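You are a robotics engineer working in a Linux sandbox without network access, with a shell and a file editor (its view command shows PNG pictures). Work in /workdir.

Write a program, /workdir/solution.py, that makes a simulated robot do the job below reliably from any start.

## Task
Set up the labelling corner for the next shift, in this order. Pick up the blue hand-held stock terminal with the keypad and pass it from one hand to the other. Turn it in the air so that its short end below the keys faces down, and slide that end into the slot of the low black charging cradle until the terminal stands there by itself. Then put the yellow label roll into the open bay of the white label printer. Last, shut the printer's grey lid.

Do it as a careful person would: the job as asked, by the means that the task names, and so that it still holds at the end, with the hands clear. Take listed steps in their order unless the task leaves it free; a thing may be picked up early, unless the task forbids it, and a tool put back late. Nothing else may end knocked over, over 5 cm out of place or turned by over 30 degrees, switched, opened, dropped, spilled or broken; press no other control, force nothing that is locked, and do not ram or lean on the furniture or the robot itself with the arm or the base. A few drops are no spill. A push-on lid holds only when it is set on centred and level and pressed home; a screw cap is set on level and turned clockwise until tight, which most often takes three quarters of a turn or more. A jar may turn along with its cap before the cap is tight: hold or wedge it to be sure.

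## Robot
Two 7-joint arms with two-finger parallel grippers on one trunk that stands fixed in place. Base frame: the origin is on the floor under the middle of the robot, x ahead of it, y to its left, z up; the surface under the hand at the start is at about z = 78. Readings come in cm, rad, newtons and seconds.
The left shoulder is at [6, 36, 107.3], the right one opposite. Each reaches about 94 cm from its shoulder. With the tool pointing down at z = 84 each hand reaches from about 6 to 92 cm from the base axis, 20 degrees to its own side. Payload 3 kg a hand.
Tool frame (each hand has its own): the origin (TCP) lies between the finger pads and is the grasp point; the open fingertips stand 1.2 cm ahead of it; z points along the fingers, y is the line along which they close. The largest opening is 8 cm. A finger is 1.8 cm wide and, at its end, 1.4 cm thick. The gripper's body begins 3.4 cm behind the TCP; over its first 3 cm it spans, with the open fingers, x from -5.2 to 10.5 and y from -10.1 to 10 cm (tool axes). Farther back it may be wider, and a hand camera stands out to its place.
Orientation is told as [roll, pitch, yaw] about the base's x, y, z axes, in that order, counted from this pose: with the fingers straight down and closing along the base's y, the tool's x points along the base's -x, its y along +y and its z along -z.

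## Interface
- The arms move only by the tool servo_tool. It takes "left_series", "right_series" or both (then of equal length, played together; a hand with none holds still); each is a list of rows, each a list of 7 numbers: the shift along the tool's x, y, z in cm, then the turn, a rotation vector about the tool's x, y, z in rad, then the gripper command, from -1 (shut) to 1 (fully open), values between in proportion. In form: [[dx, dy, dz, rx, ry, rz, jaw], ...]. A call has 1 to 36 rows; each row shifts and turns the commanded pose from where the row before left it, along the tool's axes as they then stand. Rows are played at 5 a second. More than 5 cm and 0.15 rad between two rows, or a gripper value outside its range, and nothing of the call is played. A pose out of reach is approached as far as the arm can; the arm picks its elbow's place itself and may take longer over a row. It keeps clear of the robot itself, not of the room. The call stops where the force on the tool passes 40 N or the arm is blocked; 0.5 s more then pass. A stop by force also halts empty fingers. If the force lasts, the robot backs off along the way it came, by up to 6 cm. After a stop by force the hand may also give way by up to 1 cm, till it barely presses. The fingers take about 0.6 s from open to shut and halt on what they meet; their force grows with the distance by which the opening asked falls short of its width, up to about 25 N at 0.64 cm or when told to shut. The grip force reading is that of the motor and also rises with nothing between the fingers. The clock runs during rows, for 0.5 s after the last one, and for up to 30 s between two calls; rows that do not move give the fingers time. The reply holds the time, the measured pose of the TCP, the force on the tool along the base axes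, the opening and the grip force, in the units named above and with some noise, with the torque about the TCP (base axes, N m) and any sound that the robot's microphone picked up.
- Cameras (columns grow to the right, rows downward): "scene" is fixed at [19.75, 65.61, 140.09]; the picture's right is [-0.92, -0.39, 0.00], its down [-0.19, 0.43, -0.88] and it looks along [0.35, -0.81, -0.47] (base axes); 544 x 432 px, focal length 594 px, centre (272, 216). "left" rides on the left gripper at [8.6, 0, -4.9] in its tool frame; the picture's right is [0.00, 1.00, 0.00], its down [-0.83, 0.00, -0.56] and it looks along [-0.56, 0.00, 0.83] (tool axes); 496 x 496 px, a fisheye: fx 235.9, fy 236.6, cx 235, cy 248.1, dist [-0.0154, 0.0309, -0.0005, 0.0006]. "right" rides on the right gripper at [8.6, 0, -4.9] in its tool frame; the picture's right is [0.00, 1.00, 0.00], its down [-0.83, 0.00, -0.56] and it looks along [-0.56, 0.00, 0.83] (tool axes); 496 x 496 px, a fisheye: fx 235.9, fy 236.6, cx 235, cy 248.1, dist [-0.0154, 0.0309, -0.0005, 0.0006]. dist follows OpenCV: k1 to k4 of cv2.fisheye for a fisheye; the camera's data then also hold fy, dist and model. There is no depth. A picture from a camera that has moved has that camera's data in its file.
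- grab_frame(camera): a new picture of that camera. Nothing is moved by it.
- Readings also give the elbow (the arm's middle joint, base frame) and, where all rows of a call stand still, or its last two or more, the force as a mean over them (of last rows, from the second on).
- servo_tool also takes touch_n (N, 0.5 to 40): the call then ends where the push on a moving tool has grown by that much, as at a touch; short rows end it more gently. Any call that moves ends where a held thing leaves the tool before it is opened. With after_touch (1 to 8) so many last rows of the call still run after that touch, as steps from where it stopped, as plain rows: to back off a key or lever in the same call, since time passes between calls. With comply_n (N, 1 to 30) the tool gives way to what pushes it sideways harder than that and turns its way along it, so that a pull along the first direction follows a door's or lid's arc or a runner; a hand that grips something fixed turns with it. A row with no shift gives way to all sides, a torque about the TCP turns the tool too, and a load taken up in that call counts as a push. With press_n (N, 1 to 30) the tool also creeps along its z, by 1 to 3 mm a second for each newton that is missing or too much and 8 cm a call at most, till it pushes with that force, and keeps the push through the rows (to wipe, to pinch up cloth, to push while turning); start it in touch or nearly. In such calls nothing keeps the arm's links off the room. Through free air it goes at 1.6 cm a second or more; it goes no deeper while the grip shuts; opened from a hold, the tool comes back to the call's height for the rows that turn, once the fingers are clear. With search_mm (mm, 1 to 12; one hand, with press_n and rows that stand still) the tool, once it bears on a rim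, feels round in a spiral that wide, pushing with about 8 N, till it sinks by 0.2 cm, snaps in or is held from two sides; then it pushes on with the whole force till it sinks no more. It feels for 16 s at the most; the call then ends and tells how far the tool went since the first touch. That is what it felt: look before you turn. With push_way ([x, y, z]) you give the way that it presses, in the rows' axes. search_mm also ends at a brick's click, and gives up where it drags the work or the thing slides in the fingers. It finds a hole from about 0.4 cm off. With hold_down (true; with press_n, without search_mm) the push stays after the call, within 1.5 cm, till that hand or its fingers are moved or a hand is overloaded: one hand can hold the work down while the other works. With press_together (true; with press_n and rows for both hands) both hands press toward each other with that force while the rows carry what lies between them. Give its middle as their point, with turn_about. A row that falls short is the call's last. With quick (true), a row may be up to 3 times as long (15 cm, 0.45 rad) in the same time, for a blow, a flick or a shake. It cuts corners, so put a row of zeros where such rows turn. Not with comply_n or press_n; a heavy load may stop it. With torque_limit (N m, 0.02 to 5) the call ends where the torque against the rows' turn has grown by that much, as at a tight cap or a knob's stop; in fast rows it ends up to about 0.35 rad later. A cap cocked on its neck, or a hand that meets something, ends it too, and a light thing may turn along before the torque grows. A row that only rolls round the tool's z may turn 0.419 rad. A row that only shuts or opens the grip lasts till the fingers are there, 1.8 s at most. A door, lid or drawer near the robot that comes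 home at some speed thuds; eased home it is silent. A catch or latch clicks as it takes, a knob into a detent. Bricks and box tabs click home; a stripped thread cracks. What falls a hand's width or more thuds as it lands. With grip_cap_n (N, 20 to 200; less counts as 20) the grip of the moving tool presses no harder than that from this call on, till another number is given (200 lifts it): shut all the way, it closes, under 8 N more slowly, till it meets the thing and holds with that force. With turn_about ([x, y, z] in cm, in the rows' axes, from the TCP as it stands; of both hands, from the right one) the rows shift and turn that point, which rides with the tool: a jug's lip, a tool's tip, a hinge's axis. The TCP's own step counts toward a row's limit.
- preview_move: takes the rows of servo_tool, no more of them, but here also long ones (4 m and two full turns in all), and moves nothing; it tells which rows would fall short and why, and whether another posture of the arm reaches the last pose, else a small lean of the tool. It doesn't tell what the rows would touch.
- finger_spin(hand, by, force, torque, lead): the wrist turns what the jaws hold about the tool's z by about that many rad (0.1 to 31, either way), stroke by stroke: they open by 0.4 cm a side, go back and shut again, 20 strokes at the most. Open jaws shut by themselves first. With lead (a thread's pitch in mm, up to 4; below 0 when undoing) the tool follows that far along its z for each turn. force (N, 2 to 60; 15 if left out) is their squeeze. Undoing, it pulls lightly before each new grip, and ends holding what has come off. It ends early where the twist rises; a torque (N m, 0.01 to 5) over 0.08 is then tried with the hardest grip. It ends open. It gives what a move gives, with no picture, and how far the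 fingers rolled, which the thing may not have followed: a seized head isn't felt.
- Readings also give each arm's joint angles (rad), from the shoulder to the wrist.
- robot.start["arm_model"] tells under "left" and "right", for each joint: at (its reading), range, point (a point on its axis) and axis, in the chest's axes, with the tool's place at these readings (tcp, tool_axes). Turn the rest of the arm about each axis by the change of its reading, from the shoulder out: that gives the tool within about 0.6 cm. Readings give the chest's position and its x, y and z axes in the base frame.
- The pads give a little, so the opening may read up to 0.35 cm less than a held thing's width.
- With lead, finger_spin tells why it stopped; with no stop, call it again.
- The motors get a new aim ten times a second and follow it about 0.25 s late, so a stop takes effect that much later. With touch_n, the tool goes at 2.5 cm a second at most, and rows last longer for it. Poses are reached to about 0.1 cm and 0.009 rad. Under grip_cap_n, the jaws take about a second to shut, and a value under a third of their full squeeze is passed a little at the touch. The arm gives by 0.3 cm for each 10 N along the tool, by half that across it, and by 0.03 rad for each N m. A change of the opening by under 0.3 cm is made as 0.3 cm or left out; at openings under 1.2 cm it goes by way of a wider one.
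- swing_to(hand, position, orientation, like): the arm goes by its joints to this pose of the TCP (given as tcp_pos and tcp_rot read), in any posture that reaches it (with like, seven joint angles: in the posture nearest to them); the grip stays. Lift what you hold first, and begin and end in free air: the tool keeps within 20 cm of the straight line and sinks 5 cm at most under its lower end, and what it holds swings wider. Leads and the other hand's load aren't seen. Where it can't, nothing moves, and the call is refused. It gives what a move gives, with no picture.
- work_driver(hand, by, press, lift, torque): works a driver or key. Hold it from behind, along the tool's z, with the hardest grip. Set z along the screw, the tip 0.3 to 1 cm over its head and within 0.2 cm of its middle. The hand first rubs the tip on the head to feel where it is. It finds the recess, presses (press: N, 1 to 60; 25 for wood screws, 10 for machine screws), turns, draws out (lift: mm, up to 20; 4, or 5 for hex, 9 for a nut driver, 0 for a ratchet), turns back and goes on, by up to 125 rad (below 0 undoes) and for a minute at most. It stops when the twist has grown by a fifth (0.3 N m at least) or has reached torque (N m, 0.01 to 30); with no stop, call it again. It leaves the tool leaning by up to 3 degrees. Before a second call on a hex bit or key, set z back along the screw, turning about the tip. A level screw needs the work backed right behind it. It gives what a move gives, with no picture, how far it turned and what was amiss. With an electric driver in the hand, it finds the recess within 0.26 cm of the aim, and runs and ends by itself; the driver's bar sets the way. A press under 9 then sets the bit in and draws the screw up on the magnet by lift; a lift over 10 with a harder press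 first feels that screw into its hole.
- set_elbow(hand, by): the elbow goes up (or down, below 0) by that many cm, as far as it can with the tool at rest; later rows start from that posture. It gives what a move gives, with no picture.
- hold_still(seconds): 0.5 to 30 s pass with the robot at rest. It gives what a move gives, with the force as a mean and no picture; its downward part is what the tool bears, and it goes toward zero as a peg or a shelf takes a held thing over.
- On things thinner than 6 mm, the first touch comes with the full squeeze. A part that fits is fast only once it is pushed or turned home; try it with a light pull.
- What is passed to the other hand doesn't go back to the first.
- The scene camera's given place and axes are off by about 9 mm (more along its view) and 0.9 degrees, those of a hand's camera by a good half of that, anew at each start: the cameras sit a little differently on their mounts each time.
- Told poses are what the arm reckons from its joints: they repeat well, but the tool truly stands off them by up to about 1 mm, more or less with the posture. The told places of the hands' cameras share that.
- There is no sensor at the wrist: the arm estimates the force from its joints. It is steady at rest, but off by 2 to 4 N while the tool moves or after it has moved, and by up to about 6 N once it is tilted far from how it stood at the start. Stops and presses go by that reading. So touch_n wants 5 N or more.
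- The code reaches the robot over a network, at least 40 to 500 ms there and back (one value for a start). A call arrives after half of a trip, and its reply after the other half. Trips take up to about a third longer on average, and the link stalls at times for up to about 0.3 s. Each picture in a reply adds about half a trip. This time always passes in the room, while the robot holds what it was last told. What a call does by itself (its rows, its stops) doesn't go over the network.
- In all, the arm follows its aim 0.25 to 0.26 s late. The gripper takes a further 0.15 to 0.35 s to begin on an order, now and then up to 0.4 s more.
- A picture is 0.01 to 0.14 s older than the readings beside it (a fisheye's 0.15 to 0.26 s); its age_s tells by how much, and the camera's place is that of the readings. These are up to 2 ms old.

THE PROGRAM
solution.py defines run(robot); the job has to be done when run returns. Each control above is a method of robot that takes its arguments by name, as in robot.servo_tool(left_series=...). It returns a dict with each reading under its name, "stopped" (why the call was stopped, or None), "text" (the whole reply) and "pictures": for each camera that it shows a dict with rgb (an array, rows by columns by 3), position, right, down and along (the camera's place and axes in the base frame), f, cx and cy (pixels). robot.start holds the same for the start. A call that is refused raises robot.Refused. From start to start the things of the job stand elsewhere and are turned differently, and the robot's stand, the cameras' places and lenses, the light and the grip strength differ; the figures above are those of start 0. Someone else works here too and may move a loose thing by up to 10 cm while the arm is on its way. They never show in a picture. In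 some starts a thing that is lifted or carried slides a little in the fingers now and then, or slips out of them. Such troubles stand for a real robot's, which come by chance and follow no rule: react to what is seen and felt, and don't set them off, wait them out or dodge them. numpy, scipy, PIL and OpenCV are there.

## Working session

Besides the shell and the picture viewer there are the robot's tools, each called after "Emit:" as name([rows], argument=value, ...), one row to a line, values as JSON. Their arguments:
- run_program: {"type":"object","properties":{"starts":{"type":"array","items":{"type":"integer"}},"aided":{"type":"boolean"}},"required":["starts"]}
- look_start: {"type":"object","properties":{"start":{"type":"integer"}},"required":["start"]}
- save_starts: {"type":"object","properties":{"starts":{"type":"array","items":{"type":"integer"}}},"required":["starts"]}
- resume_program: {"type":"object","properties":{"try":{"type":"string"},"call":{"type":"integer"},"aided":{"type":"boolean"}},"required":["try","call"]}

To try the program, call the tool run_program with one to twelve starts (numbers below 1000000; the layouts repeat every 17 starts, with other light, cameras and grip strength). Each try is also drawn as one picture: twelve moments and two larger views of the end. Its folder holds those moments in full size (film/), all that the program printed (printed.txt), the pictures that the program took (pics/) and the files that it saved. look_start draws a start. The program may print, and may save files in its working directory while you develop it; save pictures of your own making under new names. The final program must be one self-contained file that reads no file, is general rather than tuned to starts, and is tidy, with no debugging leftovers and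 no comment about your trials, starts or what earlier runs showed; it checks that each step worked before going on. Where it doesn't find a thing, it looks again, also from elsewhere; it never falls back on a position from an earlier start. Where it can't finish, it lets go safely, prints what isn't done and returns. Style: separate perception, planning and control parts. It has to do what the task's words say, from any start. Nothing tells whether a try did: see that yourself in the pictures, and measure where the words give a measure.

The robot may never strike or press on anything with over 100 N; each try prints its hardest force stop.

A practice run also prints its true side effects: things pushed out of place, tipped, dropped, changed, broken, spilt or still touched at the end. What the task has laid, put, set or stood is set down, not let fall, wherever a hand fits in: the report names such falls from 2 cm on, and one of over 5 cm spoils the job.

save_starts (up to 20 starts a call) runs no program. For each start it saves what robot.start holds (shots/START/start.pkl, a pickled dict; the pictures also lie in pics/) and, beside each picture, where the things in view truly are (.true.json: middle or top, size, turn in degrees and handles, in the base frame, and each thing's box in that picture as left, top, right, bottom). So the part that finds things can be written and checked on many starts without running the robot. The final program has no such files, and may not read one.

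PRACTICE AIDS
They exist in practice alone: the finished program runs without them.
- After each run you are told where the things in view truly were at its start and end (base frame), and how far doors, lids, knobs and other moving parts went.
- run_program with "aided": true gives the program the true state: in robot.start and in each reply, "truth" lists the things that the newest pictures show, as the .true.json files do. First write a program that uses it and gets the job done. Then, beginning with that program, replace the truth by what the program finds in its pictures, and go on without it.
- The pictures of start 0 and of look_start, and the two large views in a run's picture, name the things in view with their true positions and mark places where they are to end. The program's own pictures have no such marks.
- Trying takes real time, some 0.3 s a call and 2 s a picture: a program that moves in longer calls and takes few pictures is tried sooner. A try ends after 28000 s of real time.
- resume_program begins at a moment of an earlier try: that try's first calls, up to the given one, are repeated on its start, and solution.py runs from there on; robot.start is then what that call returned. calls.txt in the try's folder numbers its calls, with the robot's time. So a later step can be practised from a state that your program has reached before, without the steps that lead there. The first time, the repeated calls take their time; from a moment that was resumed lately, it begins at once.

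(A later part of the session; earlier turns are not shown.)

```bash
cd /workdir; cat src/f_plan.py src/g_hand.py
```

```text
# ======================================================================================
# Planning
# ======================================================================================

MARGIN = 2.5
LOWEST_YAW = {"left": np.radians(-255), "right": np.radians(-105)}


def station(position, yaw=0.0, pitch=0.0, roll=0.0):
    return Pose(position, tool_axes(*np.radians([yaw, pitch, roll])))


# Poses high over the counter from which a hand's camera overlooks it, and where a hand waits.
LOOKOUTS = {
    "left": [station((52, 24, 108), -15, -8), station((62, 22, 104), -70, 5), station((58, 9, 104), 0, 10, -20),
             station((42, 12, 106), 0, 20), station((48, 0, 106), -30, 10)],
    "right": [station((44, -20, 108), 0, 22), station((57, -24, 106), 0, -3), station((52, -14, 104), 60, 15),
              station((57, -2, 104), -25, 5), station((38, 2, 104), 20, 15), station((38, -32, 106), 0, 10)]}
FIRST_LOOKS = {"left": 3, "right": 4}
PARKING = {"left": station((44, 36, 112), -20), "right": station((42, -28, 112), 20)}

# A way to take a thing: the tool's pose in the thing's frame, the thing's width between the
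# fingers, and how much less it is liked than the best one.
Grip = namedtuple("Grip", "tool width dislike")


def box_points(low, high, gap=1.7):
    ticks = [np.linspace(a, b, int(np.ceil(abs(b - a) / gap)) + 1) for a, b in zip(low, high)]
    return np.stack(np.meshgrid(*ticks), -1).reshape(-1, 3)


def hand_points(opening, load=None, held=None):
    """Points all over a hand and what it holds, in the tool's frame."""
    parts = [box_points((-3.2, -10.2, -9.0), (3.2, 10.2, -3.4)), box_points((-5.2, -2.5, -9.0), (10.5, 2.5, -3.4)),
             box_points((-6.0, -6.0, -24.0), (6.0, 6.0, -12.0), 3.0)]
    for side in (-1, 1):
        parts += [box_points((-0.9, side * opening / 2, -1.0), (0.9, side * (opening / 2 + 1.4), FINGERTIP)),
                  box_points((-1.0, side * opening / 2, -3.4), (1.0, side * (opening / 2 + 2.6), -2.0))]
    if load:
        parts.append(held @ body_points(load))
    return np.concatenate(parts)


def body_points(shape):
    half = TERMINAL_HALF if shape is TERMINAL else np.array([2.7, 2.7, ROLL_HALF])
    return box_points(-half, half)


def between(start, end, step, swing):
    """Poses from start (left out) to end, at most `step` cm and `swing` rad apart."""
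    rotvec = rotvec_of(end.R @ start.R.T)
    count = max(1, int(np.ceil(max(np.linalg.norm(end.p - start.p) / step, np.linalg.norm(rotvec) / swing))))
    return [Pose(start.p + part * (end.p - start.p), turn(part * rotvec) @ start.R)
            for part in np.arange(1, count + 1) / count]


def crowding(world, poses, points, without=()):
    """0 where the points keep their margin from everything at all these poses, else more."""
    cloud = np.concatenate([pose @ points for pose in poses])
    into_counter = max(0.0, COUNTER_Z + 0.15 - cloud[:, 2].min())
    return (np.clip(MARGIN - world.gaps(cloud, without), 0.0, None) ** 2).sum() + 100 * into_counter


def arm_span(side, pose):
    """How far the wrist is from the shoulder with the tool at this pose."""
    way = pose @ [0.0, 0.0, -WRIST_BEHIND] - SHOULDERS[side]
    along = way @ pose.R[:, 2]
    return np.hypot(along, np.linalg.norm(way - along * pose.R[:, 2]) - WRIST_BESIDE)


def within_reach(side, pose):
    """The pose, shifted level if it would leave the arm all but stretched or folded."""
    span = arm_span(side, pose)
    lack = np.clip(span, ARM_FOLDED + 3.0, ARM_STRETCHED - 1.0) - span
    return pose.shifted(1.15 * lack * unit((pose.p - SHOULDERS[side]) * [1, 1, 0]))


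def wrist_yaw(side, pose):
    return wrapped(heading(-pose.R[:, 0]), LOWEST_YAW[side])


def turning_stops(side, start, end):
    """The stops on the way to `end` that keep a wide turn within the wrist's range."""
    swing = wrist_yaw(side, end) - wrist_yaw(side, start)
    upright = start.R[2, 2] < -0.6 and end.R[2, 2] < -0.6
    if not upright or abs(swing) < 2.4:
        return [end]
    return [Pose((start.p + end.p) / 2, turn(swing / 2 * Z) @ start.R), end]


def clear_way(world, side, start, end, points):
    """Stops that lead from start to end, rising as little as keeps the hand off everything."""
    ways = []
    for rise in (0.0, 2.0, 4.0, 7.0, 10.0, 14.0, 19.0, 25.0):
        height = min(start.p[2], end.p[2]) + rise
        first, last = (within_reach(side, pose.at_height(height)) if height > pose.p[2] else pose
                       for pose in (start, end))
        stops = [first] + turning_stops(side, first, last)
        crossing = [pose for a, b in zip(stops, stops[1:]) for pose in between(a, b, 2.5, 0.2)]
        cost = crowding(world, crossing, points)
        ways.append((cost + 0.08 * rise, stops + [end]))
        if cost == 0:
            break
    return min(ways, key=lambda way: way[0])[1]


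def lookouts_over(point):
    x, y = np.clip(point[:2], (36, -30), (66, 22))
    return [station((x - 2, y - 4, COUNTER_Z + 25), 10, 6), station((x + 2, y + 4, COUNTER_Z + 25), -10, 6)]


def lookout_at_foot(terminal):
    """Puts a hand's camera high over the counter, a little way out from the terminal's foot."""
    x, y, _ = terminal @ [-TERMINAL_HALF[0] - 12.0, 0.0, 0.0]
    return station((max(x + 7.5, 28.0), y, COUNTER_Z + 22), 0, 10)


def grip_from_above(place, up, camera_side, lean):
    return Pose(place, np.column_stack([camera_side, np.cross(camera_side, up), -up]) @ turn(np.radians(lean) * Y))


def terminal_grips(pose, for_passing):
    """Grips that keep off the keys and leave free the end that is needed next."""
    axis = np.abs(pose.R[2]).argmax()
    up = np.eye(3)[axis] * np.sign(pose.R[2, axis])
    flat = axis == 2
    width, top = (2 * TERMINAL_HALF[1], 0.5) if flat else (2 * TERMINAL_HALF[2], 1.8)
    if for_passing:
        places, leans = ((-1.2, -0.5, -2.5, -4.0) if flat else (-5.8,)), (8, 0, -8)
    else:
        places, leans = (4.6, 5.5), (38, 30, 20, 10)
    return [Grip(grip_from_above(along * X + (top + rise) * up, up, -X, lean), width, 0.3 * (i + j) + 2 * rise)
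            for i, along in enumerate(places) for j, lean in enumerate(leans) for rise in (0.0, 0.2, 0.5)]


def roll_grips(pose, side, liked_yaw):
    """Shallow grips, because the fingers reach only a little way into the bay.

    Close to the shoulder the hand has to lean outwards.
    """
    if abs(pose.R[2, 2]) > 0.7:
        yaws = np.arange(LOWEST_YAW[side], LOWEST_YAW[side] + 5.4, np.radians(7.5))
        depth = 0.6
    else:
        yaws = wrapped(heading(pose.R[:, 2]) + np.array([0.0, np.pi]), LOWEST_YAW[side])
        depth = 1.9
    return [Grip(pose.inverse() @ Pose(pose.p + (ROLL_HALF - depth) * Z, tool_axes(yaw, lean)), 2 * ROLL_RADIUS,
                 0.8 * abs(yaw - liked_yaw) + 10 * lean) for yaw in yaws for lean in (0.0, 0.17, 0.26, 0.35)]


def ranked_grips(world, side, shape, grips):
    """The grips within the arm's span, the roomiest and best liked first."""
    points = hand_points(FULL_OPENING)
    costs = {}
    for index, grip in enumerate(grips):
        descent = [(world.poses[shape] @ grip.tool).shifted(rise * Z) for rise in (0, 3, 6, 10)]
        if all(ARM_FOLDED < arm_span(side, pose) < ARM_STRETCHED for pose in descent):
            costs[index] = grip.dislike + crowding(world, descent, points, [shape])
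    return [grips[index] for index in sorted(costs, key=costs.get)]


def taking_grips():
    """The second hand's grips on the faces of the terminal's screen end, in the terminal's frame."""
    return [Pose((TERMINAL_HALF[0] - 2.6) * X, np.column_stack([side * Y, -side * Z, -X])) for side in (1, -1)]


def meeting_places(world, held):
    """Poses of the terminal for the pass: low, over bare counter, screen end to the left hand."""
    places = []
    for x, y, height, flip in product((42, 38, 46, 34), (0, 4, -4, 8, -8), (11, 16), (0.0, np.pi)):
        axes = turn(np.radians(25) * X) @ turn(np.pi / 2 * Z) @ turn(flip * X)
        terminal = Pose((x, y, COUNTER_Z + height), axes)
        giver, taker = terminal @ held.inverse(), terminal @ taking_grips()[0]
        if giver.R[2, 2] > 0.3 or giver.R[0, 2] < -0.7:
            continue
        cost = (crowding(world, [giver], hand_points(FULL_OPENING, TERMINAL, held))
                + crowding(world, [taker, taker.nudged([0, 0, -7, 0, 0, 0])], hand_points(FULL_OPENING))
                + 0.3 * crowding(world, [Pose((x, y, COUNTER_Z + 2), turn(np.pi / 2 * Z))], body_points(TERMINAL)))
        places.append((cost + 0.04 * np.hypot(x - 42, y) + 0.2 * height, terminal))
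    return [terminal for _, terminal in sorted(places, key=lambda place: place[0])]


def docking_stops(world, seat, held):
    """Tool poses: upright well before the cradle, just before it, over the slot, and seated."""
    cradle = world.poses[CRADLE]
    seated = cradle @ seat @ held.inverse()
    over = seated.shifted((SLOT_MOUTH - SLOT_FLOOR + 1.0) * Z)
    ahead = cradle.R[:, 0]
    return [over.shifted(-22 * ahead - 2 * Z), over.shifted(-4 * ahead + 2 * Z), over, seated]


def room_to_dock(world, seat, held):
    """Whether the hand stays above the terminal, and off everything else, as it lets go."""
    seated = docking_stops(world, seat, held)[-1]
    return seated.R[2, 2] < 0 and world.gaps(seated @ hand_points(FULL_OPENING), [TERMINAL])[1:].min() > 0.2


def watching_pose(world):
    """Where the right hand's camera sees the cradle, and the face of a terminal in it or over it."""
    return world.poses[CRADLE] @ station((-19, -12, 26), 32, -28)


def loading_stops(world, held, short_by):
    """Tool poses: before the printer, over the bay, and with the roll on the bay's floor."""
    printer = world.poses[PRINTER]
    axes = printer.R @ TOOL_DOWN
    middle = np.clip(-held.p[0] - short_by, -short_by, 0.3)
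    down = Pose(printer @ [middle, 0.0, BAY_FLOOR + ROLL_HALF] - axes @ held.p, axes)
    over = down.shifted((BAY_RIM - BAY_FLOOR + 1.8) * Z)
    return [over.shifted(-18 * printer.R[:, 0]), over, down]


def lid_contact(printer, angle, radius, off, across, axes):
    """The tool's pose with its fingertips `off` above the lid's outer face."""
    return Pose(lid_pose(printer, angle) @ [-radius, across, off] - FINGERTIP * axes[:, 2], axes)


def lid_strokes(printer, side):
    """Ways to hook shut fingers behind the open lid and draw it down, the plainest first."""
    own_side = 1 if side == "left" else -1
    for pitch, yaw, across in ((-25, 0, 0), (-30, 15, 2), (-38, 20, 3), (-45, 25, 3)):
        def stop(angle, off):
            part = min(1.0, angle / np.radians(70))
            axes = printer.R @ tool_axes(*np.radians([-own_side * yaw * part, pitch * part]))
            return lid_contact(printer, angle, 10.2, off, own_side * across * part, axes)
        behind = stop(LID_OPEN, 2.8)
        yield [behind.shifted(4.5 * Z), behind] + [stop(np.radians(a), 1.5) for a in (90, 70, 50, 30, 10)]


def setting_down_places(world, side, shape, held):
    """Tool poses that stand a held thing on bare counter, the roomiest first."""
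    axes = tool_axes(0.0) @ held.R
    axis = np.abs(axes[2]).argmax()
    up = axes[:, axis] * np.sign(axes[2, axis])
    level = turn(unit(np.cross(up, Z)) * np.arccos(min(up[2], 1.0))) @ tool_axes(0.0)
    points = hand_points(FULL_OPENING, shape, held)
    height = COUNTER_Z - (body_points(shape) @ (level @ held.R).T + level @ held.p)[:, 2].min()
    own_side = 1 if side == "left" else -1
    places = [Pose((x, own_side * y, height), level) for x, y in product((42, 36, 48), (6, 12, 0, -6))]
    return sorted(places, key=lambda place: crowding(world, [place.shifted(0.5 * Z)], points))


# ======================================================================================
# Control: one hand
# ======================================================================================

# The longest shift and turn of a row.
BRISK, STEADY, SLOW, CREEP = (3.5, 0.13), (2.2, 0.1), (0.8, 0.06), (0.25, 0.03)
MOST_ROWS = 36
LIGHT_TOUCH = 8.0


class Setback(Exception):
    """Something went wrong that another attempt may mend."""


class Hand:
    """Moves one arm, takes its pictures and keeps track of what it holds."""

    def __init__(self, robot, side):
        self.robot, self.side, self.reply = robot, side, robot.start
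        self.mount = Mount(robot.start["pictures"][side], self.pose)
        self.asked_opening = FULL_OPENING
        self.load = self.held = self.load_width = self.last_held_at = None
        self.heard_click = False

    @property
    def pose(self):
        roll, pitch, yaw = self.reply[f"{self.side}_tcp_rot"]
        return Pose(self.reply[f"{self.side}_tcp_pos"], tool_axes(yaw, pitch, roll))

    @property
    def opening(self):
        return self.reply[f"{self.side}_grip_width"]

    @property
    def points(self):
        return hand_points(self.opening, self.load, self.held)

    @property
    def sees_load_edge_on(self):
        return self.load is TERMINAL and abs(self.held.R[1, 2]) > 0.7

    def _rows(self, poses):
        jaw = 2 * self.asked_opening / FULL_OPENING - 1
        return [[*map(float, a.twist_to(b)), float(jaw)] for a, b in zip([self.pose] + poses, poses)]

    def _note(self, reply):
        self.reply = reply
        self.heard_click |= "click" in str(reply.get("heard"))
        if self.load:
            self.last_held_at = self.pose.p
        if self.load and self.opening < self.load_width - 0.8:
            lost, self.load = self.load, None
            raise Setback(f"the {lost.name} slipped out of the {self.side} hand")

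    def _play(self, poses, **options):
        """Plays one call and tells whether it ran to its end."""
        try:
            reply = self.robot.servo_tool(**{f"{self.side}_series": self._rows(poses)}, **options)
        except self.robot.Refused as refusal:
            raise Setback(f"a move of the {self.side} hand was refused ({refusal})") from None
        trace("play", self.side, len(poses), poses[-1], options, reply)
        self._note(reply)
        return not reply["stopped"]

    def can_reach(self, *stops):
        poses = [pose for a, b in zip([self.pose, *stops], stops) for pose in between(a, b, 25.0, 1.0)]
        try:
            reply = self.robot.preview_move(**{f"{self.side}_series": self._rows(poses)})
        except self.robot.Refused:
            return False
        trace("preview", self.side, stops[-1], reply["text"])
        return "fall short" not in reply["text"]

    def feel(self, *stops, pace=SLOW, touch=LIGHT_TOUCH):
        """Moves through the stops until something is touched, and tells whether it was."""
        poses = [pose for a, b in zip([self.pose, *stops], stops) if not a.near(b, 0.03, 0.003)
                 for pose in between(a, b, *pace)]
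        options = {"touch_n": touch} if touch else {}
        for first in range(0, len(poses), MOST_ROWS):
            if not self.pose.near(poses[first], pace[0] + 1.2, pace[1] + 0.018):
                poses.insert(first, between(self.pose, poses[first], *pace)[0])
            if not self._play(poses[first:first + MOST_ROWS], **options):
                return True
            if not self.pose.near(poses[first:first + MOST_ROWS][-1], 2.0, 0.15):
                raise Setback(f"the {self.side} hand fell short of where it should go")
        return False

    def go(self, *stops, pace=None):
        """Moves through free air to the last stop."""
        pace = pace or (STEADY if self.load else BRISK)
        stopped = self.feel(*stops, pace=pace, touch=None)
        if not stopped and self.pose.near(stops[-1], 2.0, 0.15) and not self.pose.near(stops[-1], 0.2, 0.015):
            stopped = self.feel(stops[-1], pace=pace, touch=None)
        if stopped or not self.pose.near(stops[-1], 1.0, 0.06):
            raise Setback(f"the {self.side} hand didn't get where it should")

    def rise(self, by, pace=None):
        self.go(self.pose.shifted(by * Z), pace=pace)

    def press(self, force, rows=6, **options):
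        self._play([self.pose] * rows, press_n=force, **options)

    def set_opening(self, opening):
        self.load, self.asked_opening = None, opening
        if abs(self.opening - opening) > 0.1:
            self._play([self.pose] * 4)

    def take(self, shape, held, width):
        """Shuts the fingers and tells whether they now hold something of that width."""
        self.set_opening(0.0)
        if abs(self.opening - width) > 0.45:
            return False
        self.load, self.held, self.load_width, self.last_held_at = shape, held, self.opening, self.pose.p
        return True

    def look(self, pause=0.5):
        self._note(self.robot.hold_still(seconds=pause))
        picture = self.robot.grab_frame(camera=self.side)["pictures"][self.side]
        return View(picture, self.mount, self.pose, self.opening)
```

```bash
cd /workdir; cat src/h_job.py
```

```text
# ======================================================================================
# Control: the job
# ======================================================================================

ATTEMPTS = 6


class Impasse(Exception):
    """The job can't be carried on."""


class Job:
    """The right hand picks things up and shuts the lid; the left one takes over and docks the terminal."""

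    def __init__(self, robot):
        self.left, self.right = Hand(robot, "left"), Hand(robot, "right")
        self.world = World()
        self.overviews = []
        self.passed = False

    # ---- Getting about and looking ---------------------------------------------------

    def way(self, hand, goal):
        return clear_way(self.world, hand.side, hand.pose, goal, hand.points)

    def travel(self, hand, goal):
        hand.go(*self.way(hand, goal))

    def park(self, hand):
        if not hand.pose.near(PARKING[hand.side], 2.0, 0.2):
            self.travel(hand, PARKING[hand.side])

    def make_room_for(self, hand):
        self.park(self.left if hand is self.right else self.right)

    def look_from(self, hand, pose):
        self.travel(hand, within_reach(hand.side, pose))
        return hand.look()

    def overview(self, hand, pose):
        self.overviews.append(self.look_from(hand, pose))
        return self.overviews[-1]

    def locate(self, hand, shape, near=None):
        """Looks for a thing anew, first over `near`, then from one place after the other."""
        self.world.poses.pop(shape, None)
        self.make_room_for(hand)
        views = []
        for pose in ([] if near is None else lookouts_over(near)) + LOOKOUTS[hand.side]:
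            views.append(self.overview(hand, pose))
            if len(views) > 1 and self.world.find(shape, views[-2:]):
                return
        raise Impasse(f"the {shape.name} isn't to be found where it can be taken or used")

    def check_load(self, hand, witness=None):
        """Looks how the held thing lies in the fingers now, and gives the views."""
        views = [hand.look()] + ([witness.look()] if witness else [])
        if witness or not hand.sees_load_edge_on:
            hand.held = pose_in_hand(hand.load, views, hand.held, self.world.solids([hand.load]))
        return views

    def survey(self):
        self.park(self.right)
        for hand in (self.left, self.right):
            hand.set_opening(FULL_OPENING)
            seat_camera([self.overview(hand, pose) for pose in LOOKOUTS[hand.side][:FIRST_LOOKS[hand.side]]])
            if hand is self.left:
                self.park(hand)
        missing = [shape for shape in (PRINTER, CRADLE, TERMINAL, ROLL) if not self.world.find(shape, self.overviews)]
        if self.world.poses:
            self.world.calibrate(self.overviews)
        for shape in missing:
            if not self.world.find(shape, self.overviews):
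                self.locate(self.left if shape is CRADLE else self.right, shape)
        self.world.map_clutter(self.overviews)

    # ---- Picking up ------------------------------------------------------------------

    def tell_ends_apart(self, hand):
        """The terminal's back is plain, so its contacts have to show which end is which."""
        pose = self.world.poses[TERMINAL]
        self.world.poses[TERMINAL] = max(
            (pose, pose.nudged([0, 0, 0, 0, 0, np.pi])),
            key=lambda guess: brass_at_foot(guess, self.look_from(hand, lookout_at_foot(guess))))

    def choose_grip(self, hand, shape, grips, suits):
        for grip in ranked_grips(self.world, hand.side, shape, grips)[:25]:
            tool = self.world.poses[shape] @ grip.tool
            if hand.can_reach(*self.way(hand, tool.shifted(10 * Z)), tool) and suits(grip):
                return grip
        raise Impasse(f"the {shape.name} lies where the {hand.side} hand can't take it")

    def close_in(self, hand, shape, grip):
        """Brings the open fingers just over the thing, and tells whether it has stayed put."""
        for height in (10.0, 3.5):
            planned = self.world.poses[shape]
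            stop = (planned @ grip.tool).shifted(height * Z)
            hand.go(*(self.way(hand, stop) if height > 5 else [stop]))
            view = hand.look()
            if not self.world.find(shape, [view]):
                hand.rise(10.0 - height)
                self.locate(hand, shape, planned.p)
                return False
            if height > 5:
                self.world.review(ROLL if shape is TERMINAL else PRINTER, view)
            if not planned.near(self.world.poses[shape], 1.0, 0.12):
                print(f"The {shape.name} isn't where it was; planning anew.")
                hand.rise(10.0 - height)
                self.world.map_clutter(self.overviews + [view])
                return False
        return True

    def pick(self, hand, shape, propose, suits=lambda grip: True):
        """Takes a thing that rests on something and lifts it clear."""
        self.make_room_for(hand)
        hand.set_opening(FULL_OPENING)
        if shape not in self.world.poses:
            self.locate(hand, shape, hand.last_held_at)
        blocked = []
        for _ in range(ATTEMPTS):
            if shape is TERMINAL and self.world.poses[shape].R[2, 2] < 0.7:
                self.tell_ends_apart(hand)
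            grips = [grip for grip in propose(self.world.poses[shape])
                     if not any(grip.tool.near(other.tool, 0.9, 0.2) for other in blocked)]
            grip = self.choose_grip(hand, shape, grips or propose(self.world.poses[shape]), suits)
            if not self.close_in(hand, shape, grip):
                continue
            tool = self.world.poses[shape] @ grip.tool
            hand.go(tool.shifted(3.2 * Z))
            if hand.feel(tool) and not hand.pose.near(tool, 0.5, 0.05):
                print(f"The {hand.side} hand met something on its way to the {shape.name}.")
                blocked.append(grip)
            elif hand.take(shape, grip.tool.inverse(), grip.width):
                self.check_load(hand)
                if hand.held.near(grip.tool.inverse(), 1.0, 0.15):
                    del self.world.poses[shape]
                    hand.rise(6.0)
                    return
            hand.set_opening(FULL_OPENING)
            hand.rise(10.0)
        raise Impasse(f"the {hand.side} hand gets no hold of the {shape.name}")

    # ---- The terminal ----------------------------------------------------------------

    def offer_terminal(self):
        """Holds the terminal out where the left hand can take it, and gives that hand's grip."""
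        giver = self.right
        for terminal in meeting_places(self.world, giver.held)[:12]:
            way = self.way(giver, terminal @ giver.held.inverse())
            if giver.can_reach(*way):
                giver.go(*way)
                for grip in taking_grips():
                    tool = terminal @ grip
                    if self.left.can_reach(*self.way(self.left, tool.nudged([0, 0, -9, 0, 0, 0])), tool):
                        return grip
        raise Impasse("the hands find no place to meet")

    def pass_terminal(self):
        giver, taker = self.right, self.left
        self.make_room_for(giver)
        taker.set_opening(5.4)
        grip = self.offer_terminal()

        def short_of_grip(distance):
            return (giver.pose @ giver.held @ grip).nudged([0, 0, -distance, 0, 0, 0])

        self.check_load(giver)
        self.travel(taker, short_of_grip(9.0))
        self.check_load(giver)
        taker.go(short_of_grip(4.6))
        self.check_load(giver)
        taker.feel(short_of_grip(4.4), short_of_grip(0.0))
        if not (taker.pose.near(short_of_grip(0.0), 1.0, 0.1)
                and taker.take(TERMINAL, grip.inverse(), 2 * TERMINAL_HALF[2])):
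            taker.set_opening(5.4)
            taker.go(taker.pose.nudged([0, 0, -8, 0, 0, 0]))
            raise Setback("the left hand missed the terminal")
        self.passed = True
        giver.set_opening(FULL_OPENING)
        giver.go(giver.pose.nudged([0, 0, -8, 0, 0, 0]), pace=STEADY)

    def seat_within_reach(self, held):
        for seat in SEATS:
            stops = docking_stops(self.world, seat, held)
            if room_to_dock(self.world, seat, held) and self.left.can_reach(
                    *turning_stops("left", self.left.pose, stops[0]), *stops[1:]):
                return seat
        return None

    def bring_terminal_to_cradle(self):
        """Turns the terminal upright, carries it to the cradle, and gives the seat that it is meant for."""
        hand, world = self.left, self.world
        self.make_room_for(hand)
        for _ in range(ATTEMPTS):
            seat, planned = self.seat_within_reach(hand.held), world.poses[CRADLE]
            if seat is None:
                break
            self.travel(hand, docking_stops(world, seat, hand.held)[0])
            views = self.check_load(hand)
            if hand.sees_load_edge_on and not world.find(CRADLE, views):
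                self.locate(self.right, CRADLE, planned.p)
                self.make_room_for(hand)
            elif planned.near(world.poses[CRADLE], 2.0, 0.2):
                before = docking_stops(world, seat, hand.held)[1]
                hand.go(before.shifted(-8 * planned.R[:, 0]), before)
                return seat
        raise Impasse("the left hand can't bring the terminal to the cradle")

    def slide_terminal_in(self, seat):
        hand, world, witness = self.left, self.world, None
        watch = watching_pose(world)
        if hand.sees_load_edge_on and self.right.can_reach(*self.way(self.right, watch)):
            witness = self.right
            self.travel(witness, watch)

        def stops_after_a_look():
            views = self.check_load(hand, witness)
            if witness and not world.follow(CRADLE, views, placed(TERMINAL, hand.pose @ hand.held)):
                raise Setback("the cradle isn't where it was")
            return docking_stops(world, seat, hand.held)

        for attempt in range(4):
            _, before, over, _ = stops_after_a_look()
            hand.go(before, over.shifted(0.2 * (before.p - over.p)), pace=SLOW)
            _, before, over, seated = stops_after_a_look()
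            hand.feel(over, seated.shifted(-0.8 * Z), pace=(0.5, 0.04))
            if attempt >= 2 and not hand.pose.near(seated, 0.6, 0.1):
                hand.press(10.0, search_mm=6.0, push_way=[float(part) for part in -Z @ hand.pose.R])
            self.check_load(hand, witness)
            if (hand.pose @ hand.held).near(world.poses[CRADLE] @ seat, 0.7, 0.12):
                return
            print("The terminal didn't go down into the slot; lining it up again.")
            hand.go(hand.pose.at_height(before.p[2]), before, pace=SLOW)
        raise Impasse("the terminal doesn't go into the slot")

    def dock_terminal(self):
        if not self.passed:
            if not self.right.load:
                self.pick(self.right, TERMINAL, lambda pose: terminal_grips(pose, True))
            self.pass_terminal()
        hand = self.left
        if not hand.load:
            if self.docked():
                return
            self.pick(hand, TERMINAL, lambda pose: terminal_grips(pose, False),
                      lambda grip: self.seat_within_reach(grip.tool.inverse()) is not None)
        self.slide_terminal_in(self.bring_terminal_to_cradle())
        hand.set_opening(min(hand.opening + 2.8, FULL_OPENING))
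        hand.go(hand.pose.nudged([0, 0, -6, 0, 0, 0]), pace=SLOW)
        hand.rise(4.0)
        if not self.docked():
            raise Setback("the terminal doesn't stand in the cradle")

    def docked(self):
        """Looks whether the terminal stands in the cradle, if need be from a second place."""
        if self.right.pose.near(watching_pose(self.world), 3.0, 0.2):
            if self.world.terminal_is_docked([self.right.look()]):
                return True
        self.make_room_for(self.left)
        for pose in (self.world.poses[CRADLE] @ station((-16, 0, 28), 0, -17), LOOKOUTS["left"][0]):
            view = self.look_from(self.left, pose)
            if self.world.terminal_is_docked([view]):
                return True
            self.world.find(CRADLE, [view])
        return False

    # ---- The roll and the lid --------------------------------------------------------

    def lower_roll(self):
        hand, world = self.right, self.world
        for short_by in (0.5, 1.1):
            stops = loading_stops(world, hand.held, short_by)
            if hand.can_reach(*turning_stops("right", hand.pose, stops[0]), *stops[1:]):
                break
        self.travel(hand, hand.pose.at_height(stops[0].p[2]))
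        self.travel(hand, stops[0])
        hand.go(stops[1])
        world.find(PRINTER, self.check_load(hand))
        stops = loading_stops(world, hand.held, short_by)
        hand.go(stops[1])
        bottom = stops[2]
        hand.feel(bottom.shifted(3.0 * Z))
        hand.feel(bottom.shifted(-0.3 * Z), pace=CREEP, touch=6.0)
        if hand.pose.p[2] > bottom.p[2] + 1.9:
            hand.go(stops[1], pace=SLOW)
            hand.go(stops[0])
            raise Setback("the roll didn't go down into the bay")
        hand.rise(0.3, CREEP)
        hand.set_opening(2 * ROLL_RADIUS + 0.45)
        hand.go(hand.pose.at_height(stops[1].p[2]), pace=SLOW)

    def loaded(self):
        printer = self.world.poses[PRINTER]
        return any(self.world.roll_is_in_bay([self.look_from(self.right, printer @ pose)])
                   for pose in (station((0, 0, 19)), station((-1, 0, 26), 0, -12)))

    def load_roll(self):
        hand = self.right
        if not hand.load:
            if ROLL not in self.world.poses and self.world.over_printer(hand.last_held_at) and self.loaded():
                return
            liked_yaw = self.world.poses[PRINTER].yaw
            self.pick(hand, ROLL, lambda pose: roll_grips(pose, hand.side, liked_yaw))
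        self.lower_roll()
        if not self.loaded():
            raise Setback("the roll isn't in the bay")

    def shut_lid(self):
        hand, printer = self.right, self.world.poses[PRINTER]
        hand.set_opening(0.0)
        for stroke in lid_strokes(printer, hand.side):
            if hand.can_reach(*self.way(hand, stroke[0]), *stroke[1:]):
                break
        else:
            raise Impasse("the lid is out of reach")
        self.travel(hand, stroke[0])
        hand.feel(stroke[1])
        hand.heard_click = False
        hand.feel(*stroke[2:], touch=20.0)
        axes = printer.R @ TOOL_DOWN
        hand.go(lid_contact(printer, 0.15, 10.6, 1.2, 0.0, axes), pace=SLOW)
        hand.feel(lid_contact(printer, 0.0, 10.6, -0.6, 0.0, axes), pace=CREEP)
        for force in (14.0, 22.0, 30.0):
            if not hand.heard_click:
                hand.press(force)
        if not hand.heard_click:
            hand.feel(hand.pose.shifted(-1.5 * Z), pace=CREEP, touch=None)
        latched = hand.heard_click
        hand.rise(6.0, SLOW)
        hand.set_opening(FULL_OPENING)
        view = self.look_from(hand, printer @ station((-12, 0, 24), 0, -6))
        if not (self.world.lid_looks_shut([view]) and latched):
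            raise Setback("the lid hasn't latched")
        self.world.lid_angle = 0.0

    # ---- Seeing it through -----------------------------------------------------------

    def persist(self, step):
        for _ in range(ATTEMPTS):
            try:
                return step()
            except Setback as setback:
                print(f"Setback: {setback}; trying again.")
                last = setback
                self.withdraw()
        raise Impasse(str(last))

    def withdraw(self):
        """Takes the empty hands out of the way of whatever has come down."""
        for hand in (self.right, self.left):
            with suppress(Setback):
                if not hand.load:
                    if hand.pose.p[2] < COUNTER_Z + 24:
                        hand.go(hand.pose.nudged([0, 0, -4, 0, 0, 0]), pace=STEADY)
                        hand.go(within_reach(hand.side, hand.pose.at_height(max(hand.pose.p[2], COUNTER_Z + 25))))
                    self.park(hand)

    def leave_safely(self):
        """Stands whatever is still held on bare counter, and takes the hands away."""
        self.withdraw()
        for hand in (self.left, self.right):
            with suppress(Setback):
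                if hand.load:
                    shape, held = hand.load, hand.held
                    place = setting_down_places(self.world, hand.side, shape, held)[0]
                    self.travel(hand, place.shifted(3 * Z))
                    hand.feel(place.shifted(-1.0 * Z), pace=CREEP, touch=6.0)
                    hand.set_opening(FULL_OPENING)
                    hand.rise(8.0, SLOW)
                    self.world.poses[shape] = place @ held
                self.park(hand)


def run(robot):
    job = Job(robot)
    steps = [("looking over the counter", job.survey), ("docking the terminal", job.dock_terminal),
             ("loading the roll", job.load_roll), ("shutting the lid", job.shut_lid)]
    try:
        while steps:
            job.persist(steps[0][1])
            steps.pop(0)
        print("Done: the terminal stands in its cradle, the roll is in the printer and the lid is shut.")
    except Impasse as impasse:
        print(f"Stopped because {impasse}. Not done: {', '.join(name for name, _ in steps)}.")
    job.leave_safely()
```

```bash
cd /workdir; cat dev/t.sh; cat dev/fault.py; cat dev/shim.py; ls runs; cat dev/runs.py
```

```text
#!/bin/bash
# t.sh run from to [width] : compact trace
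awk -v a=$2 -v b=$3 '{n=substr($1,2)+0; if(n>=a&&n<=b)print}' /workdir/runs/$1/trace.txt | grep -v -e ' seed ' | awk '/TRUE/{k=$0; sub(/^#[0-9]+ t[0-9]+ +/,"",k); if(last[$4]==k)next; last[$4]=k} {print}' | sed 's/: the force on the tool changed by.*//; s/  */ /g; s/-0\.0\b/0/g' | cut -c1-${4:-170}
# ---- dev-only fault injection: drops the held thing at a random row of a phase ----
import os as _os
class _Faulty:
    def __init__(s, robot):
        s._r = robot; s.start = robot.start; s.Refused = robot.Refused; s.last = robot.start
        rng = np.random.default_rng(int.from_bytes(_os.urandom(4), 'little'))
        s.side, s.width, most = FAULTS[rng.integers(len(FAULTS))]
        s.left = int(rng.integers(most[0], most[1])); s.done = False
        trace('FAULT planned', s.side, s.width, s.left)
    def __getattr__(s, name):
        def call(**kw):
            rows = kw.get(s.side + '_series')
            if name == 'servo_tool' and rows and not s.done and rows[0][6] < -0.9 and abs(s.last[s.side + '_grip_width'] - s.width) < 0.35 and np.abs(np.array(rows)[:, :6]).max() > 0.01:
                if s.left < len(rows):
                    s.done = True; jaw = min(1.0, (s.width + 1.0) / 4 - 1)
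                    tail = [r[:6] + [jaw] for r in rows[s.left:s.left + 3]]
                    s._r.servo_tool(**{s.side + '_series': (rows[:s.left] + tail)[:34] + [[0] * 6 + [jaw]] * 2})
                    r = s._r.servo_tool(**{s.side + '_series': [[0] * 6 + [-1]] * 4}); r['stopped'] = 'INJECTED DROP'
                    s.last = r; return r
                s.left -= len(rows)
            r = getattr(s._r, name)(**kw)
            if 'left_grip_width' in r: s.last = r
            return r
        return call
_plain = run
def run(robot): _plain(_Faulty(robot))


# ---- development shim ----
import pickle as _pickle, traceback as _tb, builtins as _b
np.set_printoptions(precision=2, suppress=True, linewidth=250)
_LOG = []; _CALLS = [0]; _T = [0.0]
def _fmt(x):
    if isinstance(x, Pose):
        e = Rotation.from_matrix(x.R).as_euler('xyz', degrees=True) if x.R[2, 2] > 0.2 or abs(x.R[2, 0]) > 0.95 else Rotation.from_matrix(x.R @ TOOL_DOWN).as_euler('xyz', degrees=True)
        return '<%.2f %.2f %.2f|%.1f %.1f %.1f>' % (*x.p, *e)
    if isinstance(x, (float, np.floating)): return '%.2f' % x
    if isinstance(x, tuple): return '(' + ' '.join(map(_fmt, x)) + ')'
    if isinstance(x, np.ndarray) and x.size > 100: return '[..]'
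    return str(x)
def trace(*a):
    if a[0] == 'play':
        _, s, n, goal, opt, r = a
        a = ('play', s, n, goal, opt or '', 'err', np.array(r[s + '_tcp_pos']) - goal.p, 'w', r[s + '_grip_width'], 'F', np.array(r[s + '_force']), (r['stopped'] or '')[:75], r.get('heard') or '')
    if a[0] == 'preview': a = (*a[:3], 'ok' if 'fall short' not in a[3] else a[3].replace('\n', ' ')[:260])
    if a[0] == 'clutter': np.save('clutter.npy', a[1].astype(np.uint8))
    with open('trace.txt', 'a') as f: _b.print('#%d t%.0f' % (_CALLS[0], _T[0]), *map(_fmt, a), file=f)
def print(*a):
    _b.print(*a); trace('PRINT', *a)
class _Spy:
    def __init__(s, robot): s._r = robot; s.start = robot.start; s.Refused = robot.Refused; _LOG.append(('start', {}, robot.start))
    def __getattr__(s, name):
        def call(**kw):
            try: r = getattr(s._r, name)(**kw)
            except s._r.Refused as e:
                _LOG.append((name, kw, str(e))); trace('REFUSED', name, str(e)[:300]); raise
            _CALLS[0] += 1; _T[0] = r.get('t', _T[0]); _LOG.append((name, kw, r))
            for t in r.get('truth') or []:
                if t['name'] in ('stock terminal', 'label roll'): trace('   TRUE', t['name'], t['centre'], t['yaw'], t['tilt'])
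            return r
        return call
_run = run
def run(robot):
    try: _run(_Spy(robot))
    except Exception: trace(_tb.format_exc()); raise
    finally: _pickle.dump(_LOG, open('calls.pkl', 'wb'))
002_start0
003_start0
004_start0
005_start1
005_start11
005_start13
005_start14
005_start2
005_start7
006_start0
007_start13
007_start15
007_start2
007_start5
008_start13
008_start15
008_start8
009_start8
010_start11
010_start4
010_start8
exec(open('/workdir/dev/data.py').read())
VERB=[False]
def _fmt(x):
    if isinstance(x, Pose):
        e = Rotation.from_matrix(x.R).as_euler('xyz', degrees=True) if x.R[2, 2] > 0.2 or abs(x.R[2, 0]) > 0.95 else Rotation.from_matrix(x.R @ TOOL_DOWN).as_euler('xyz', degrees=True)
        return '<%.2f %.2f %.2f|%.1f %.1f %.1f>' % (*x.p, *e)
    if isinstance(x, (float, np.floating)): return '%.2f' % x
    if isinstance(x, tuple): return '(' + ' '.join(map(_fmt, x)) + ')'
    if isinstance(x, np.ndarray) and x.size > 100: return '[..]'
    return str(x)
def P(*a): print(*map(_fmt,a))
def trace(*a):
    if VERB[0]: P(*a)
def load_calls(run, calibrate=True):
    """views by call number (as in trace), and a calibrated World"""
    log=pickle.load(open(f'/workdir/runs/{run}/calls.pkl','rb'))
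    st=log[0][2]; M={c:Mount(st['pictures'][c],tcp(st,c)) for c in HANDS}
    V={}; n=0; last=st
    for name,kw,r in log[1:]:
        if isinstance(r,str): continue
        n+=1
        if name=='grab_frame':
            c=kw['camera']
            if c=='scene': continue
            pic=r['pictures'][c]; v=View(pic,M[c],tcp(last,c),last[c+'_grip_width']); v.cam=c; v.rgb=pic['rgb']; v.st=last; v.n=n
            v.truth={t['name']:t for t in (r.get('truth') or [])}
            V[n]=v
        elif 'left_tcp_pos' in r: last=r
    w=World(); ov=list(V.values())[:7]
    if calibrate:
        for c in HANDS: seat_camera([v for v in ov if v.cam==c])
        for sh in (PRINTER,CRADLE,TERMINAL,ROLL): w.find(sh,ov)
        w.calibrate(ov)
    return V,w
```

```bash
cd /workdir; dev/t.sh 010_start4 0 400 190 | grep -v preview; ls runs/010_start4 runs/010_start4/film
```

```text
#1 t2 TRUE stock terminal [44.7, 3.0, 79.2] -90.00 90
#1 t2 TRUE label roll [28.6, -30.9, 81.1] 17.00 0
#1 t2 play right 5 <42.00 -28.00 112.00|0.0 0.0 20.0> err [ 0.04 -0.02 0. ] w 8.00 F [ 0.3 0.3 -0.4] 
#2 t3 play left 4 <52.00 24.00 108.00|0.0 -8.0 -15.0> err [ 0.01 0.03 -0.04] w 8.00 F [ 0.3 -2. 0.6] 
#5 t6 play left 8 <62.00 22.00 104.00|0.0 5.0 -70.0> err [-0.05 0.01 0.03] w 8.00 F [-1.1 0.1 -0.3] 
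#8 t11 play left 11 <58.00 9.00 104.00|-20.0 10.0 0.0> err [ 0. -0.05 0. ] w 8.00 F [-0.2 0. 0.4] 
#11 t15 play left 9 <44.00 36.00 112.00|0.0 0.0 -20.0> err [-0.05 0.01 -0.1 ] w 8.00 F [-0.5 -1.5 -0.2] 
#12 t16 play right 4 <44.00 -20.00 108.00|0.0 22.0 0.0> err [-0.04 0.05 0.02] w 8.00 F [ 0.8 0.6 -0.1] 
#15 t19 play right 4 <57.00 -24.00 106.00|0.0 -3.0 0.0> err [-0.05 -0.05 -0.04] w 8.00 F [ 0.4 0.3 -0.6] 
#18 t23 play right 9 <52.00 -14.00 104.00|0.0 15.0 60.0> err [ 0.08 -0.02 0. ] w 8.00 F [-0.7 0.2 -0.8] 
#21 t27 play right 12 <57.00 -2.00 104.00|0.0 5.0 -25.0> err [-0.11 0.04 -0.03] w 8.00 F [-0.3 -1.5 1. ] 
#23 t28 calibrated (printer 0.96 <69.78 -1.04 77.91|0.0 -0.1 -0.2>) (cradle 0.78 <74.98 14.93 77.93|0 0 -0.2>) (terminal 0.96 <44.72 3.01 79.11|0 0 -0.1>) (label roll 0.98 <28.61 -30.89 81.0
#23 t28 clutter [..]
#25 t37 play right 6 <43.52 3.01 89.61|0 8.0 -0.1> err [-0.06 -0.02 -0.04] w 8.00 F [1.1 0.5 0.3] 
#27 t38 follow terminal 1 1.00 <44.77 2.99 79.11|0 0 -0.2>
#28 t40 play right 2 <43.57 2.99 83.11|0 8.0 -0.2> err [0.04 0.03 0.06] w 8.00 F [ 0.6 -0.3 0.4] 
#30 t41 follow terminal 1 1.00 <44.83 3.04 79.11|0 0 -0.1>
#31 t42 play right 1 <43.63 3.04 82.81|0 8.0 -0.1> err [-0.01 0.01 -0.02] w 8.00 F [-0.3 -0.7 -0.4] 
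#32 t44 play right 4 <43.63 3.04 79.61|0 8.0 -0.1> {'touch_n': 8.0} err [ 0. -0.04 -0.07] w 8.00 F [-0.2 -0.4 1.1] 
#33 t46 TRUE stock terminal [44.8, 3.0, 79.2] -90.00 90
#33 t46 play right 4 <43.63 3.00 79.54|0.3 8.0 -0.5> err [-0.03 0.01 0.02] w 7.01 F [ 0.2 -0.3 0.4] 
#35 t47 TRUE stock terminal [44.7, 3.0, 79.2] -90.00 90
#35 t47 in hand terminal 1 0.91 [-0.06 0. 0.14 0. -0. 0. ]
#36 t49 TRUE stock terminal [44.8, 2.9, 85.2] -90.00 90
#36 t49 play right 3 <43.60 3.02 85.56|0.1 7.9 -0.3> err [ 0.01 -0.09 -0.04] w 7.01 F [ 0.6 -0.1 -2.7] 
#37 t50 TRUE stock terminal [44.8, 3.0, 85.2] -90.00 90
#37 t50 play left 4 <43.95 36.01 111.90|-0.2 0.0 -19.7> err [0.02 0.03 0.03] w 5.39 F [-0.4 -1.2 -0.2] 
#39 t55 TRUE stock terminal [42.1, -3.9, 89.1] 0.00 65
#39 t55 play right 17 <42.00 -5.19 88.85|0.0 -17.0 90.0> err [0.02 0.1 0.06] w 7.01 F [-0.9 0.1 -3.1] 
#40 t55 TRUE stock terminal [42.1, -4.0, 89.1] 0.00 65
#42 t56 in hand terminal 1 0.80 [0.01 0. 0. 0. 0. 0. ]
#43 t59 play left 10 <42.06 8.91 95.05|-65.0 0.1 -0.2> err [ 0.18 -0.05 0.02] w 5.39 F [-0.4 -0.6 -0.1] 
#45 t60 in hand terminal 1 0.87 [-0. 0. -0.01 0. 0. 0. ]
#46 t61 TRUE stock terminal [42.1, -3.9, 89.1] 0.00 65
#46 t61 play left 2 <42.07 4.94 93.19|-65.0 0.1 -0.2> err [-0.1 -0.02 -0.02] w 5.39 F [ 1.1 -0.7 1.2] 
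#47 t62 TRUE stock terminal [42.1, -4.0, 89.1] 0.00 65
#48 t62 in hand terminal 1 0.87 [-0. 0. 0. 0. -0. 0.]
#49 t65 TRUE stock terminal [42.1, -4.2, 89.0] 0.00 65
#49 t65 play left 7 <42.04 0.76 91.26|-64.9 0.1 -0.2> {'touch_n': 8.0} err [0.09 0.37 0.2 ] w 5.39 F [ 0.6 -1. -0.2] stopped in row 7 (left hand)
#50 t67 play left 4 <42.13 1.13 91.46|-65.1 0.0 -0.3> err [0. 0. 0.] w 2.39 F [ 0.2 -1.4 -0.2] 
#51 t69 TRUE stock terminal [42.1, -4.2, 88.9] 0.00 65
#51 t69 play right 4 <42.02 -5.10 88.92|0.1 -17.0 89.8> err [ 0.06 -0.23 -0.12] w 8.00 F [ 0.3 0.1 -0.2] 
#52 t70 play right 4 <42.08 -7.75 96.43|0.2 -17.6 89.5> err [-0.04 0.05 -0.07] w 8.00 F [ 0.6 -0.1 0.3] 
#53 t73 play right 10 <42.00 -28.00 112.00|0.0 0.0 20.0> err [ 0.12 -0.02 0.1 ] w 8.00 F [ 0.1 1.2 -0.4] 
#55 t78 TRUE stock terminal [52.9, 14.9, 89.3] -90.00 0
#55 t78 play left 19 <52.98 15.03 95.12|0.0 0 -90.2> err [-0.05 -0.07 0.02] w 2.39 F [-1. -2.1 -2.3] 
#57 t79 follow cradle 1 0.85 <75.12 14.88 77.93|0 0 0.1>
#58 t81 TRUE stock terminal [71.2, 14.9, 93.2] -90.00 0
#58 t81 play left 9 <71.11 14.88 99.12|0.0 0 -89.9> err [ 0.03 -0. -0.08] w 2.39 F [ 0.4 -1.2 -1.2] 
#59 t81 TRUE stock terminal [71.1, 14.8, 93.2] -90.00 0
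#60 t84 TRUE stock terminal [71.1, 14.8, 93.3] -90.00 0
#60 t84 play right 10 <56.11 2.87 103.92|0 -28.0 32.1> err [-0.21 0.2 0.05] w 8.00 F [-0.7 -2.1 0.6] 
#61 t85 play right 1 <56.11 2.87 103.92|0 -28.0 32.1> err [ 0.01 -0.07 -0.09] w 8.00 F [-1.5 -1.6 1.4] 
#65 t88 in hand terminal 2 0.86 [-0.83 -0.08 0. 0. 0. 0. ]
#65 t88 follow cradle 2 0.76 <75.06 14.95 77.91|0 0 0.1>
#66 t90 TRUE stock terminal [74.3, 15.0, 92.4] -90.00 0
#66 t90 play left 7 <74.25 15.03 98.34|0.0 0 -89.9> err [-0. 0.01 -0.06] w 2.39 F [-0.2 -2. -0.5] 
#67 t91 TRUE stock terminal [74.2, 15.0, 92.4] -90.00 0
#70 t92 in hand terminal 2 0.98 [ 0.03 0.01 0. 0. 0. -0. ]
#70 t92 follow cradle 2 0.79 <75.03 14.94 77.90|0 0 0>
#71 t96 TRUE stock terminal [75.0, 15.0, 87.6] -90.00 0
#71 t96 play left 13 <75.02 15.03 92.60|0.0 -0.1 -90.0> {'touch_n': 8.0} err [ 0.03 -0.01 0.83] w 2.39 F [-1.6 -3.4 -0.2] stopped in row 13 (left hand)
#75 t98 in hand terminal 2 0.98 [-0.01 0.02 0. 0. 0. -0. ]
#76 t100 play left 4 <75.05 15.03 93.43|-0.2 -0.2 -89.6> err [0.01 0. 0. ] w 5.21 F [-1.2 -3.5 0.7] 
#77 t103 play left 8 <75.08 15.05 99.43|-0.2 -0.2 -89.6> err [-0.04 -0. -0.04] w 5.21 F [-0.2 -1.1 -0.1] 
#78 t104 play left 2 <75.04 15.05 103.39|-0.2 -0.2 -89.6> err [-0.09 0.02 -0.05] w 5.21 F [ 0. -1.2 0.9] 
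#80 t105 docked? 0.98 [ 0. -0. 0.06 0.02 -0.01 -0. ]
#81 t108 play left 11 <44.00 36.00 112.00|0.0 0.0 -20.0> err [ 0.1 0.05 -0.06] w 5.21 F [ 0.3 -3. 0.1] 
#83 t112 play right 14 <28.61 -30.89 93.58|0.0 20.1 52.5> err [ 0. -0.04 -0.05] w 8.00 F [ 0. -0.3 -0.5] 
#85 t113 follow label roll 1 0.96 <28.61 -30.88 81.08|0 0.0 0>
#86 t114 play right 2 <28.61 -30.88 87.08|0 20.1 52.5> err [ 0.05 -0.06 -0.03] w 8.00 F [ 0.7 -0.9 0.9] 
#88 t115 follow label roll 1 0.98 <28.61 -30.88 81.08|0 0.0 0>
#89 t116 play right 1 <28.61 -30.88 86.78|0 20.0 52.5> err [-0.02 0.05 0.01] w 8.00 F [-0.3 1.2 0.6] 
#90 t118 play right 5 <28.61 -30.88 83.58|0 20.0 52.5> {'touch_n': 8.0} err [ 0.02 -0.04 0.05] w 8.00 F [-0.4 1.1 -0.5] 
#91 t120 play right 4 <28.63 -30.92 83.63|0.2 20.2 52.2> err [-0.03 0.02 0.02] w 6.17 F [0.7 0.5 2.1] 
#93 t121 in hand label roll 1 0.99 [ 0.01 0.01 -0.05 0. -0. 0. ]
#94 t122 TRUE label roll [28.6, -30.9, 87.1] 17.00 0
#94 t122 play right 3 <28.60 -30.90 89.65|-0.1 20.3 52.1> err [ 0.01 -0.01 0. ] w 6.17 F [ 1. 0.3 -1.7] 
#95 t122 TRUE label roll [28.6, -31.0, 87.1] 16.00 0
#96 t124 TRUE label roll [28.7, -30.9, 91.6] 16.00 0
#96 t124 play right 3 <28.61 -30.91 94.18|0.3 20.2 52.3> err [ 0.05 0.05 -0.03] w 6.17 F [ 0.4 0.4 -2.8] 
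#97 t128 TRUE label roll [52.1, -1.0, 91.9] -38.00 21
#97 t128 play right 18 <51.19 -0.99 94.18|0.0 -0.1 -0.2> err [0.04 0. 0.11] w 6.17 F [-0.8 -0.9 -1.3] 
#98 t130 TRUE label roll [70.0, -1.0, 91.9] -38.00 20
#98 t130 play right 9 <69.19 -1.04 94.21|0.0 -0.1 -0.2> err [-0.12 0.03 -0.01] w 6.17 F [-1. -1.2 -2.5] 
#100 t132 in hand label roll 1 0.98 [-0.01 -0.01 0.02 -0. 0. -0. ]
#100 t132 follow printer 1 0.95 <69.75 -1.01 77.91|0.0 -0.1 -0.1>
#101 t133 TRUE label roll [70.1, -1.0, 91.9] -38.00 20
#101 t133 play right 1 <69.18 -1.01 94.20|0.0 -0.1 -0.1> err [ 0.05 -0.02 0.03] w 6.17 F [-0.6 -0.2 -1.8] 
#102 t136 TRUE label roll [70.0, -1.1, 85.5] -38.00 20
#102 t136 play right 9 <69.18 -1.01 87.80|0.0 -0.1 -0.1> {'touch_n': 8.0} err [-0.03 -0.06 0.02] w 6.17 F [ 0.1 -0.7 1.1] 
#103 t139 TRUE label roll [70.1, -1.0, 83.6] -38.00 20
#103 t139 play right 14 <69.18 -1.01 84.50|0.0 -0.1 -0.1> {'touch_n': 6.0} err [-0.01 0.02 1.42] w 6.17 F [-0.9 -0.3 1.1] stopped in row 11 (right hand)
#104 t140 TRUE label roll [70.0, -1.1, 83.9] -38.00 20
#104 t140 play right 2 <69.17 -0.99 86.22|0.0 -0.1 -0.2> err [-0.09 -0.09 -0.05] w 6.17 F [ 0.6 0.8 -3.2] 
#105 t142 TRUE label roll [71.4, -1.1, 82.5] -39.00 0
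#105 t142 play right 4 <69.08 -1.08 86.17|0.1 -0.1 -0.2> err [0.08 0.08 0.09] w 6.57 F [ 1.5 -0.3 2. ] 
#106 t144 play right 10 <69.16 -1.00 94.20|0.1 -0.2 -0.2> err [-0.04 -0.09 -0.06] w 6.67 F [-0.3 -0.5 -1.5] 
#107 t145 play right 1 <69.72 -1.02 96.91|0.0 -0.1 -0.1> err [-0.03 0.02 -0.02] w 6.67 F [ 0.1 -1.8 -0.9] 
#109 t146 in bay? 0.98 <1.62 -0.12 4.50|0 0 0>
#110 t148 play right 4 <69.67 -1.00 96.87|0.1 -0.1 -0.2> err [0. 0. 0.] w 0.00 F [ 0.2 -1.9 -0.5] 
#112 t151 play right 7 <79.27 -1.04 102.52|0.0 -25.1 -0.1> err [ 0.06 0.1 -0. ] w 0.00 F [-1.9 -1.3 1. ] 
#113 t153 play right 6 <79.27 -1.04 98.02|0.0 -25.1 -0.1> {'touch_n': 8.0} err [ 0.04 0.02 -0.08] w 0.00 F [-2.1 -1.3 1.2] 
#114 t160 play right 24 <65.42 -1.01 91.80|0.0 -3.7 -0.1> {'touch_n': 20.0} err [-0.05 0.01 0.11] w 0.00 F [-0.8 -0.3 1. ] 
#115 t162 play right 2 <64.98 -1.01 91.33|0.0 -0.1 -0.1> err [-0. 0.06 0.02] w 0.00 F [ 0.1 -0.4 0.5] 
#116 t165 play right 14 <64.69 -1.00 87.96|0.0 -0.1 -0.1> {'touch_n': 8.0} err [0.09 0.03 1.25] w 0.00 F [ 0.2 -1.2 -0.4] stopped in row 12 (right hand)
#117 t167 play right 8 <64.78 -0.97 95.21|0.1 0.2 0.0> err [-0.01 0. 0.07] w 0.00 F [-0.8 0. -2. ] 
#118 t169 play right 4 <64.77 -0.97 95.28|0.1 0.2 0.0> err [-0.02 -0.01 -0.06] w 8.00 F [-1.6 -0.3 -1.8] 
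#119 t170 play right 3 <57.72 -1.00 101.89|0.0 -6.1 -0.1> err [ 0.03 0.05 -0.03] w 8.00 F [1.5 0.7 0.1] 
#121 t171 lid 0.85 0.43
#121 t171 PRINT Done: the terminal stands in its cradle, the roll is in the printer and the lid is shut.
#122 t172 play right 2 <57.28 -0.91 105.85|0.0 -6.3 -0.4> err [ 0.05 -0.09 0. ] w 8.00 F [-0.2 0.2 -1.5] 
#123 t175 play right 10 <42.00 -28.00 112.00|0.0 0.0 20.0> err [ 0. 0.1 -0.01] w 8.00 F [-0.3 0.8 -0.3] 
runs/010_start4:
calls.pkl
calls.txt
clutter.npy
film
film.png
pics
printed.txt
solution.py
trace.txt

runs/010_start4/film:
00_0s.png
01_12s.png
02_28s.png
03_41s.png
04_55s.png
05_70s.png
06_84s.png
07_103s.png
08_118s.png
09_136s.png
10_162s.png
11_175s.png
```

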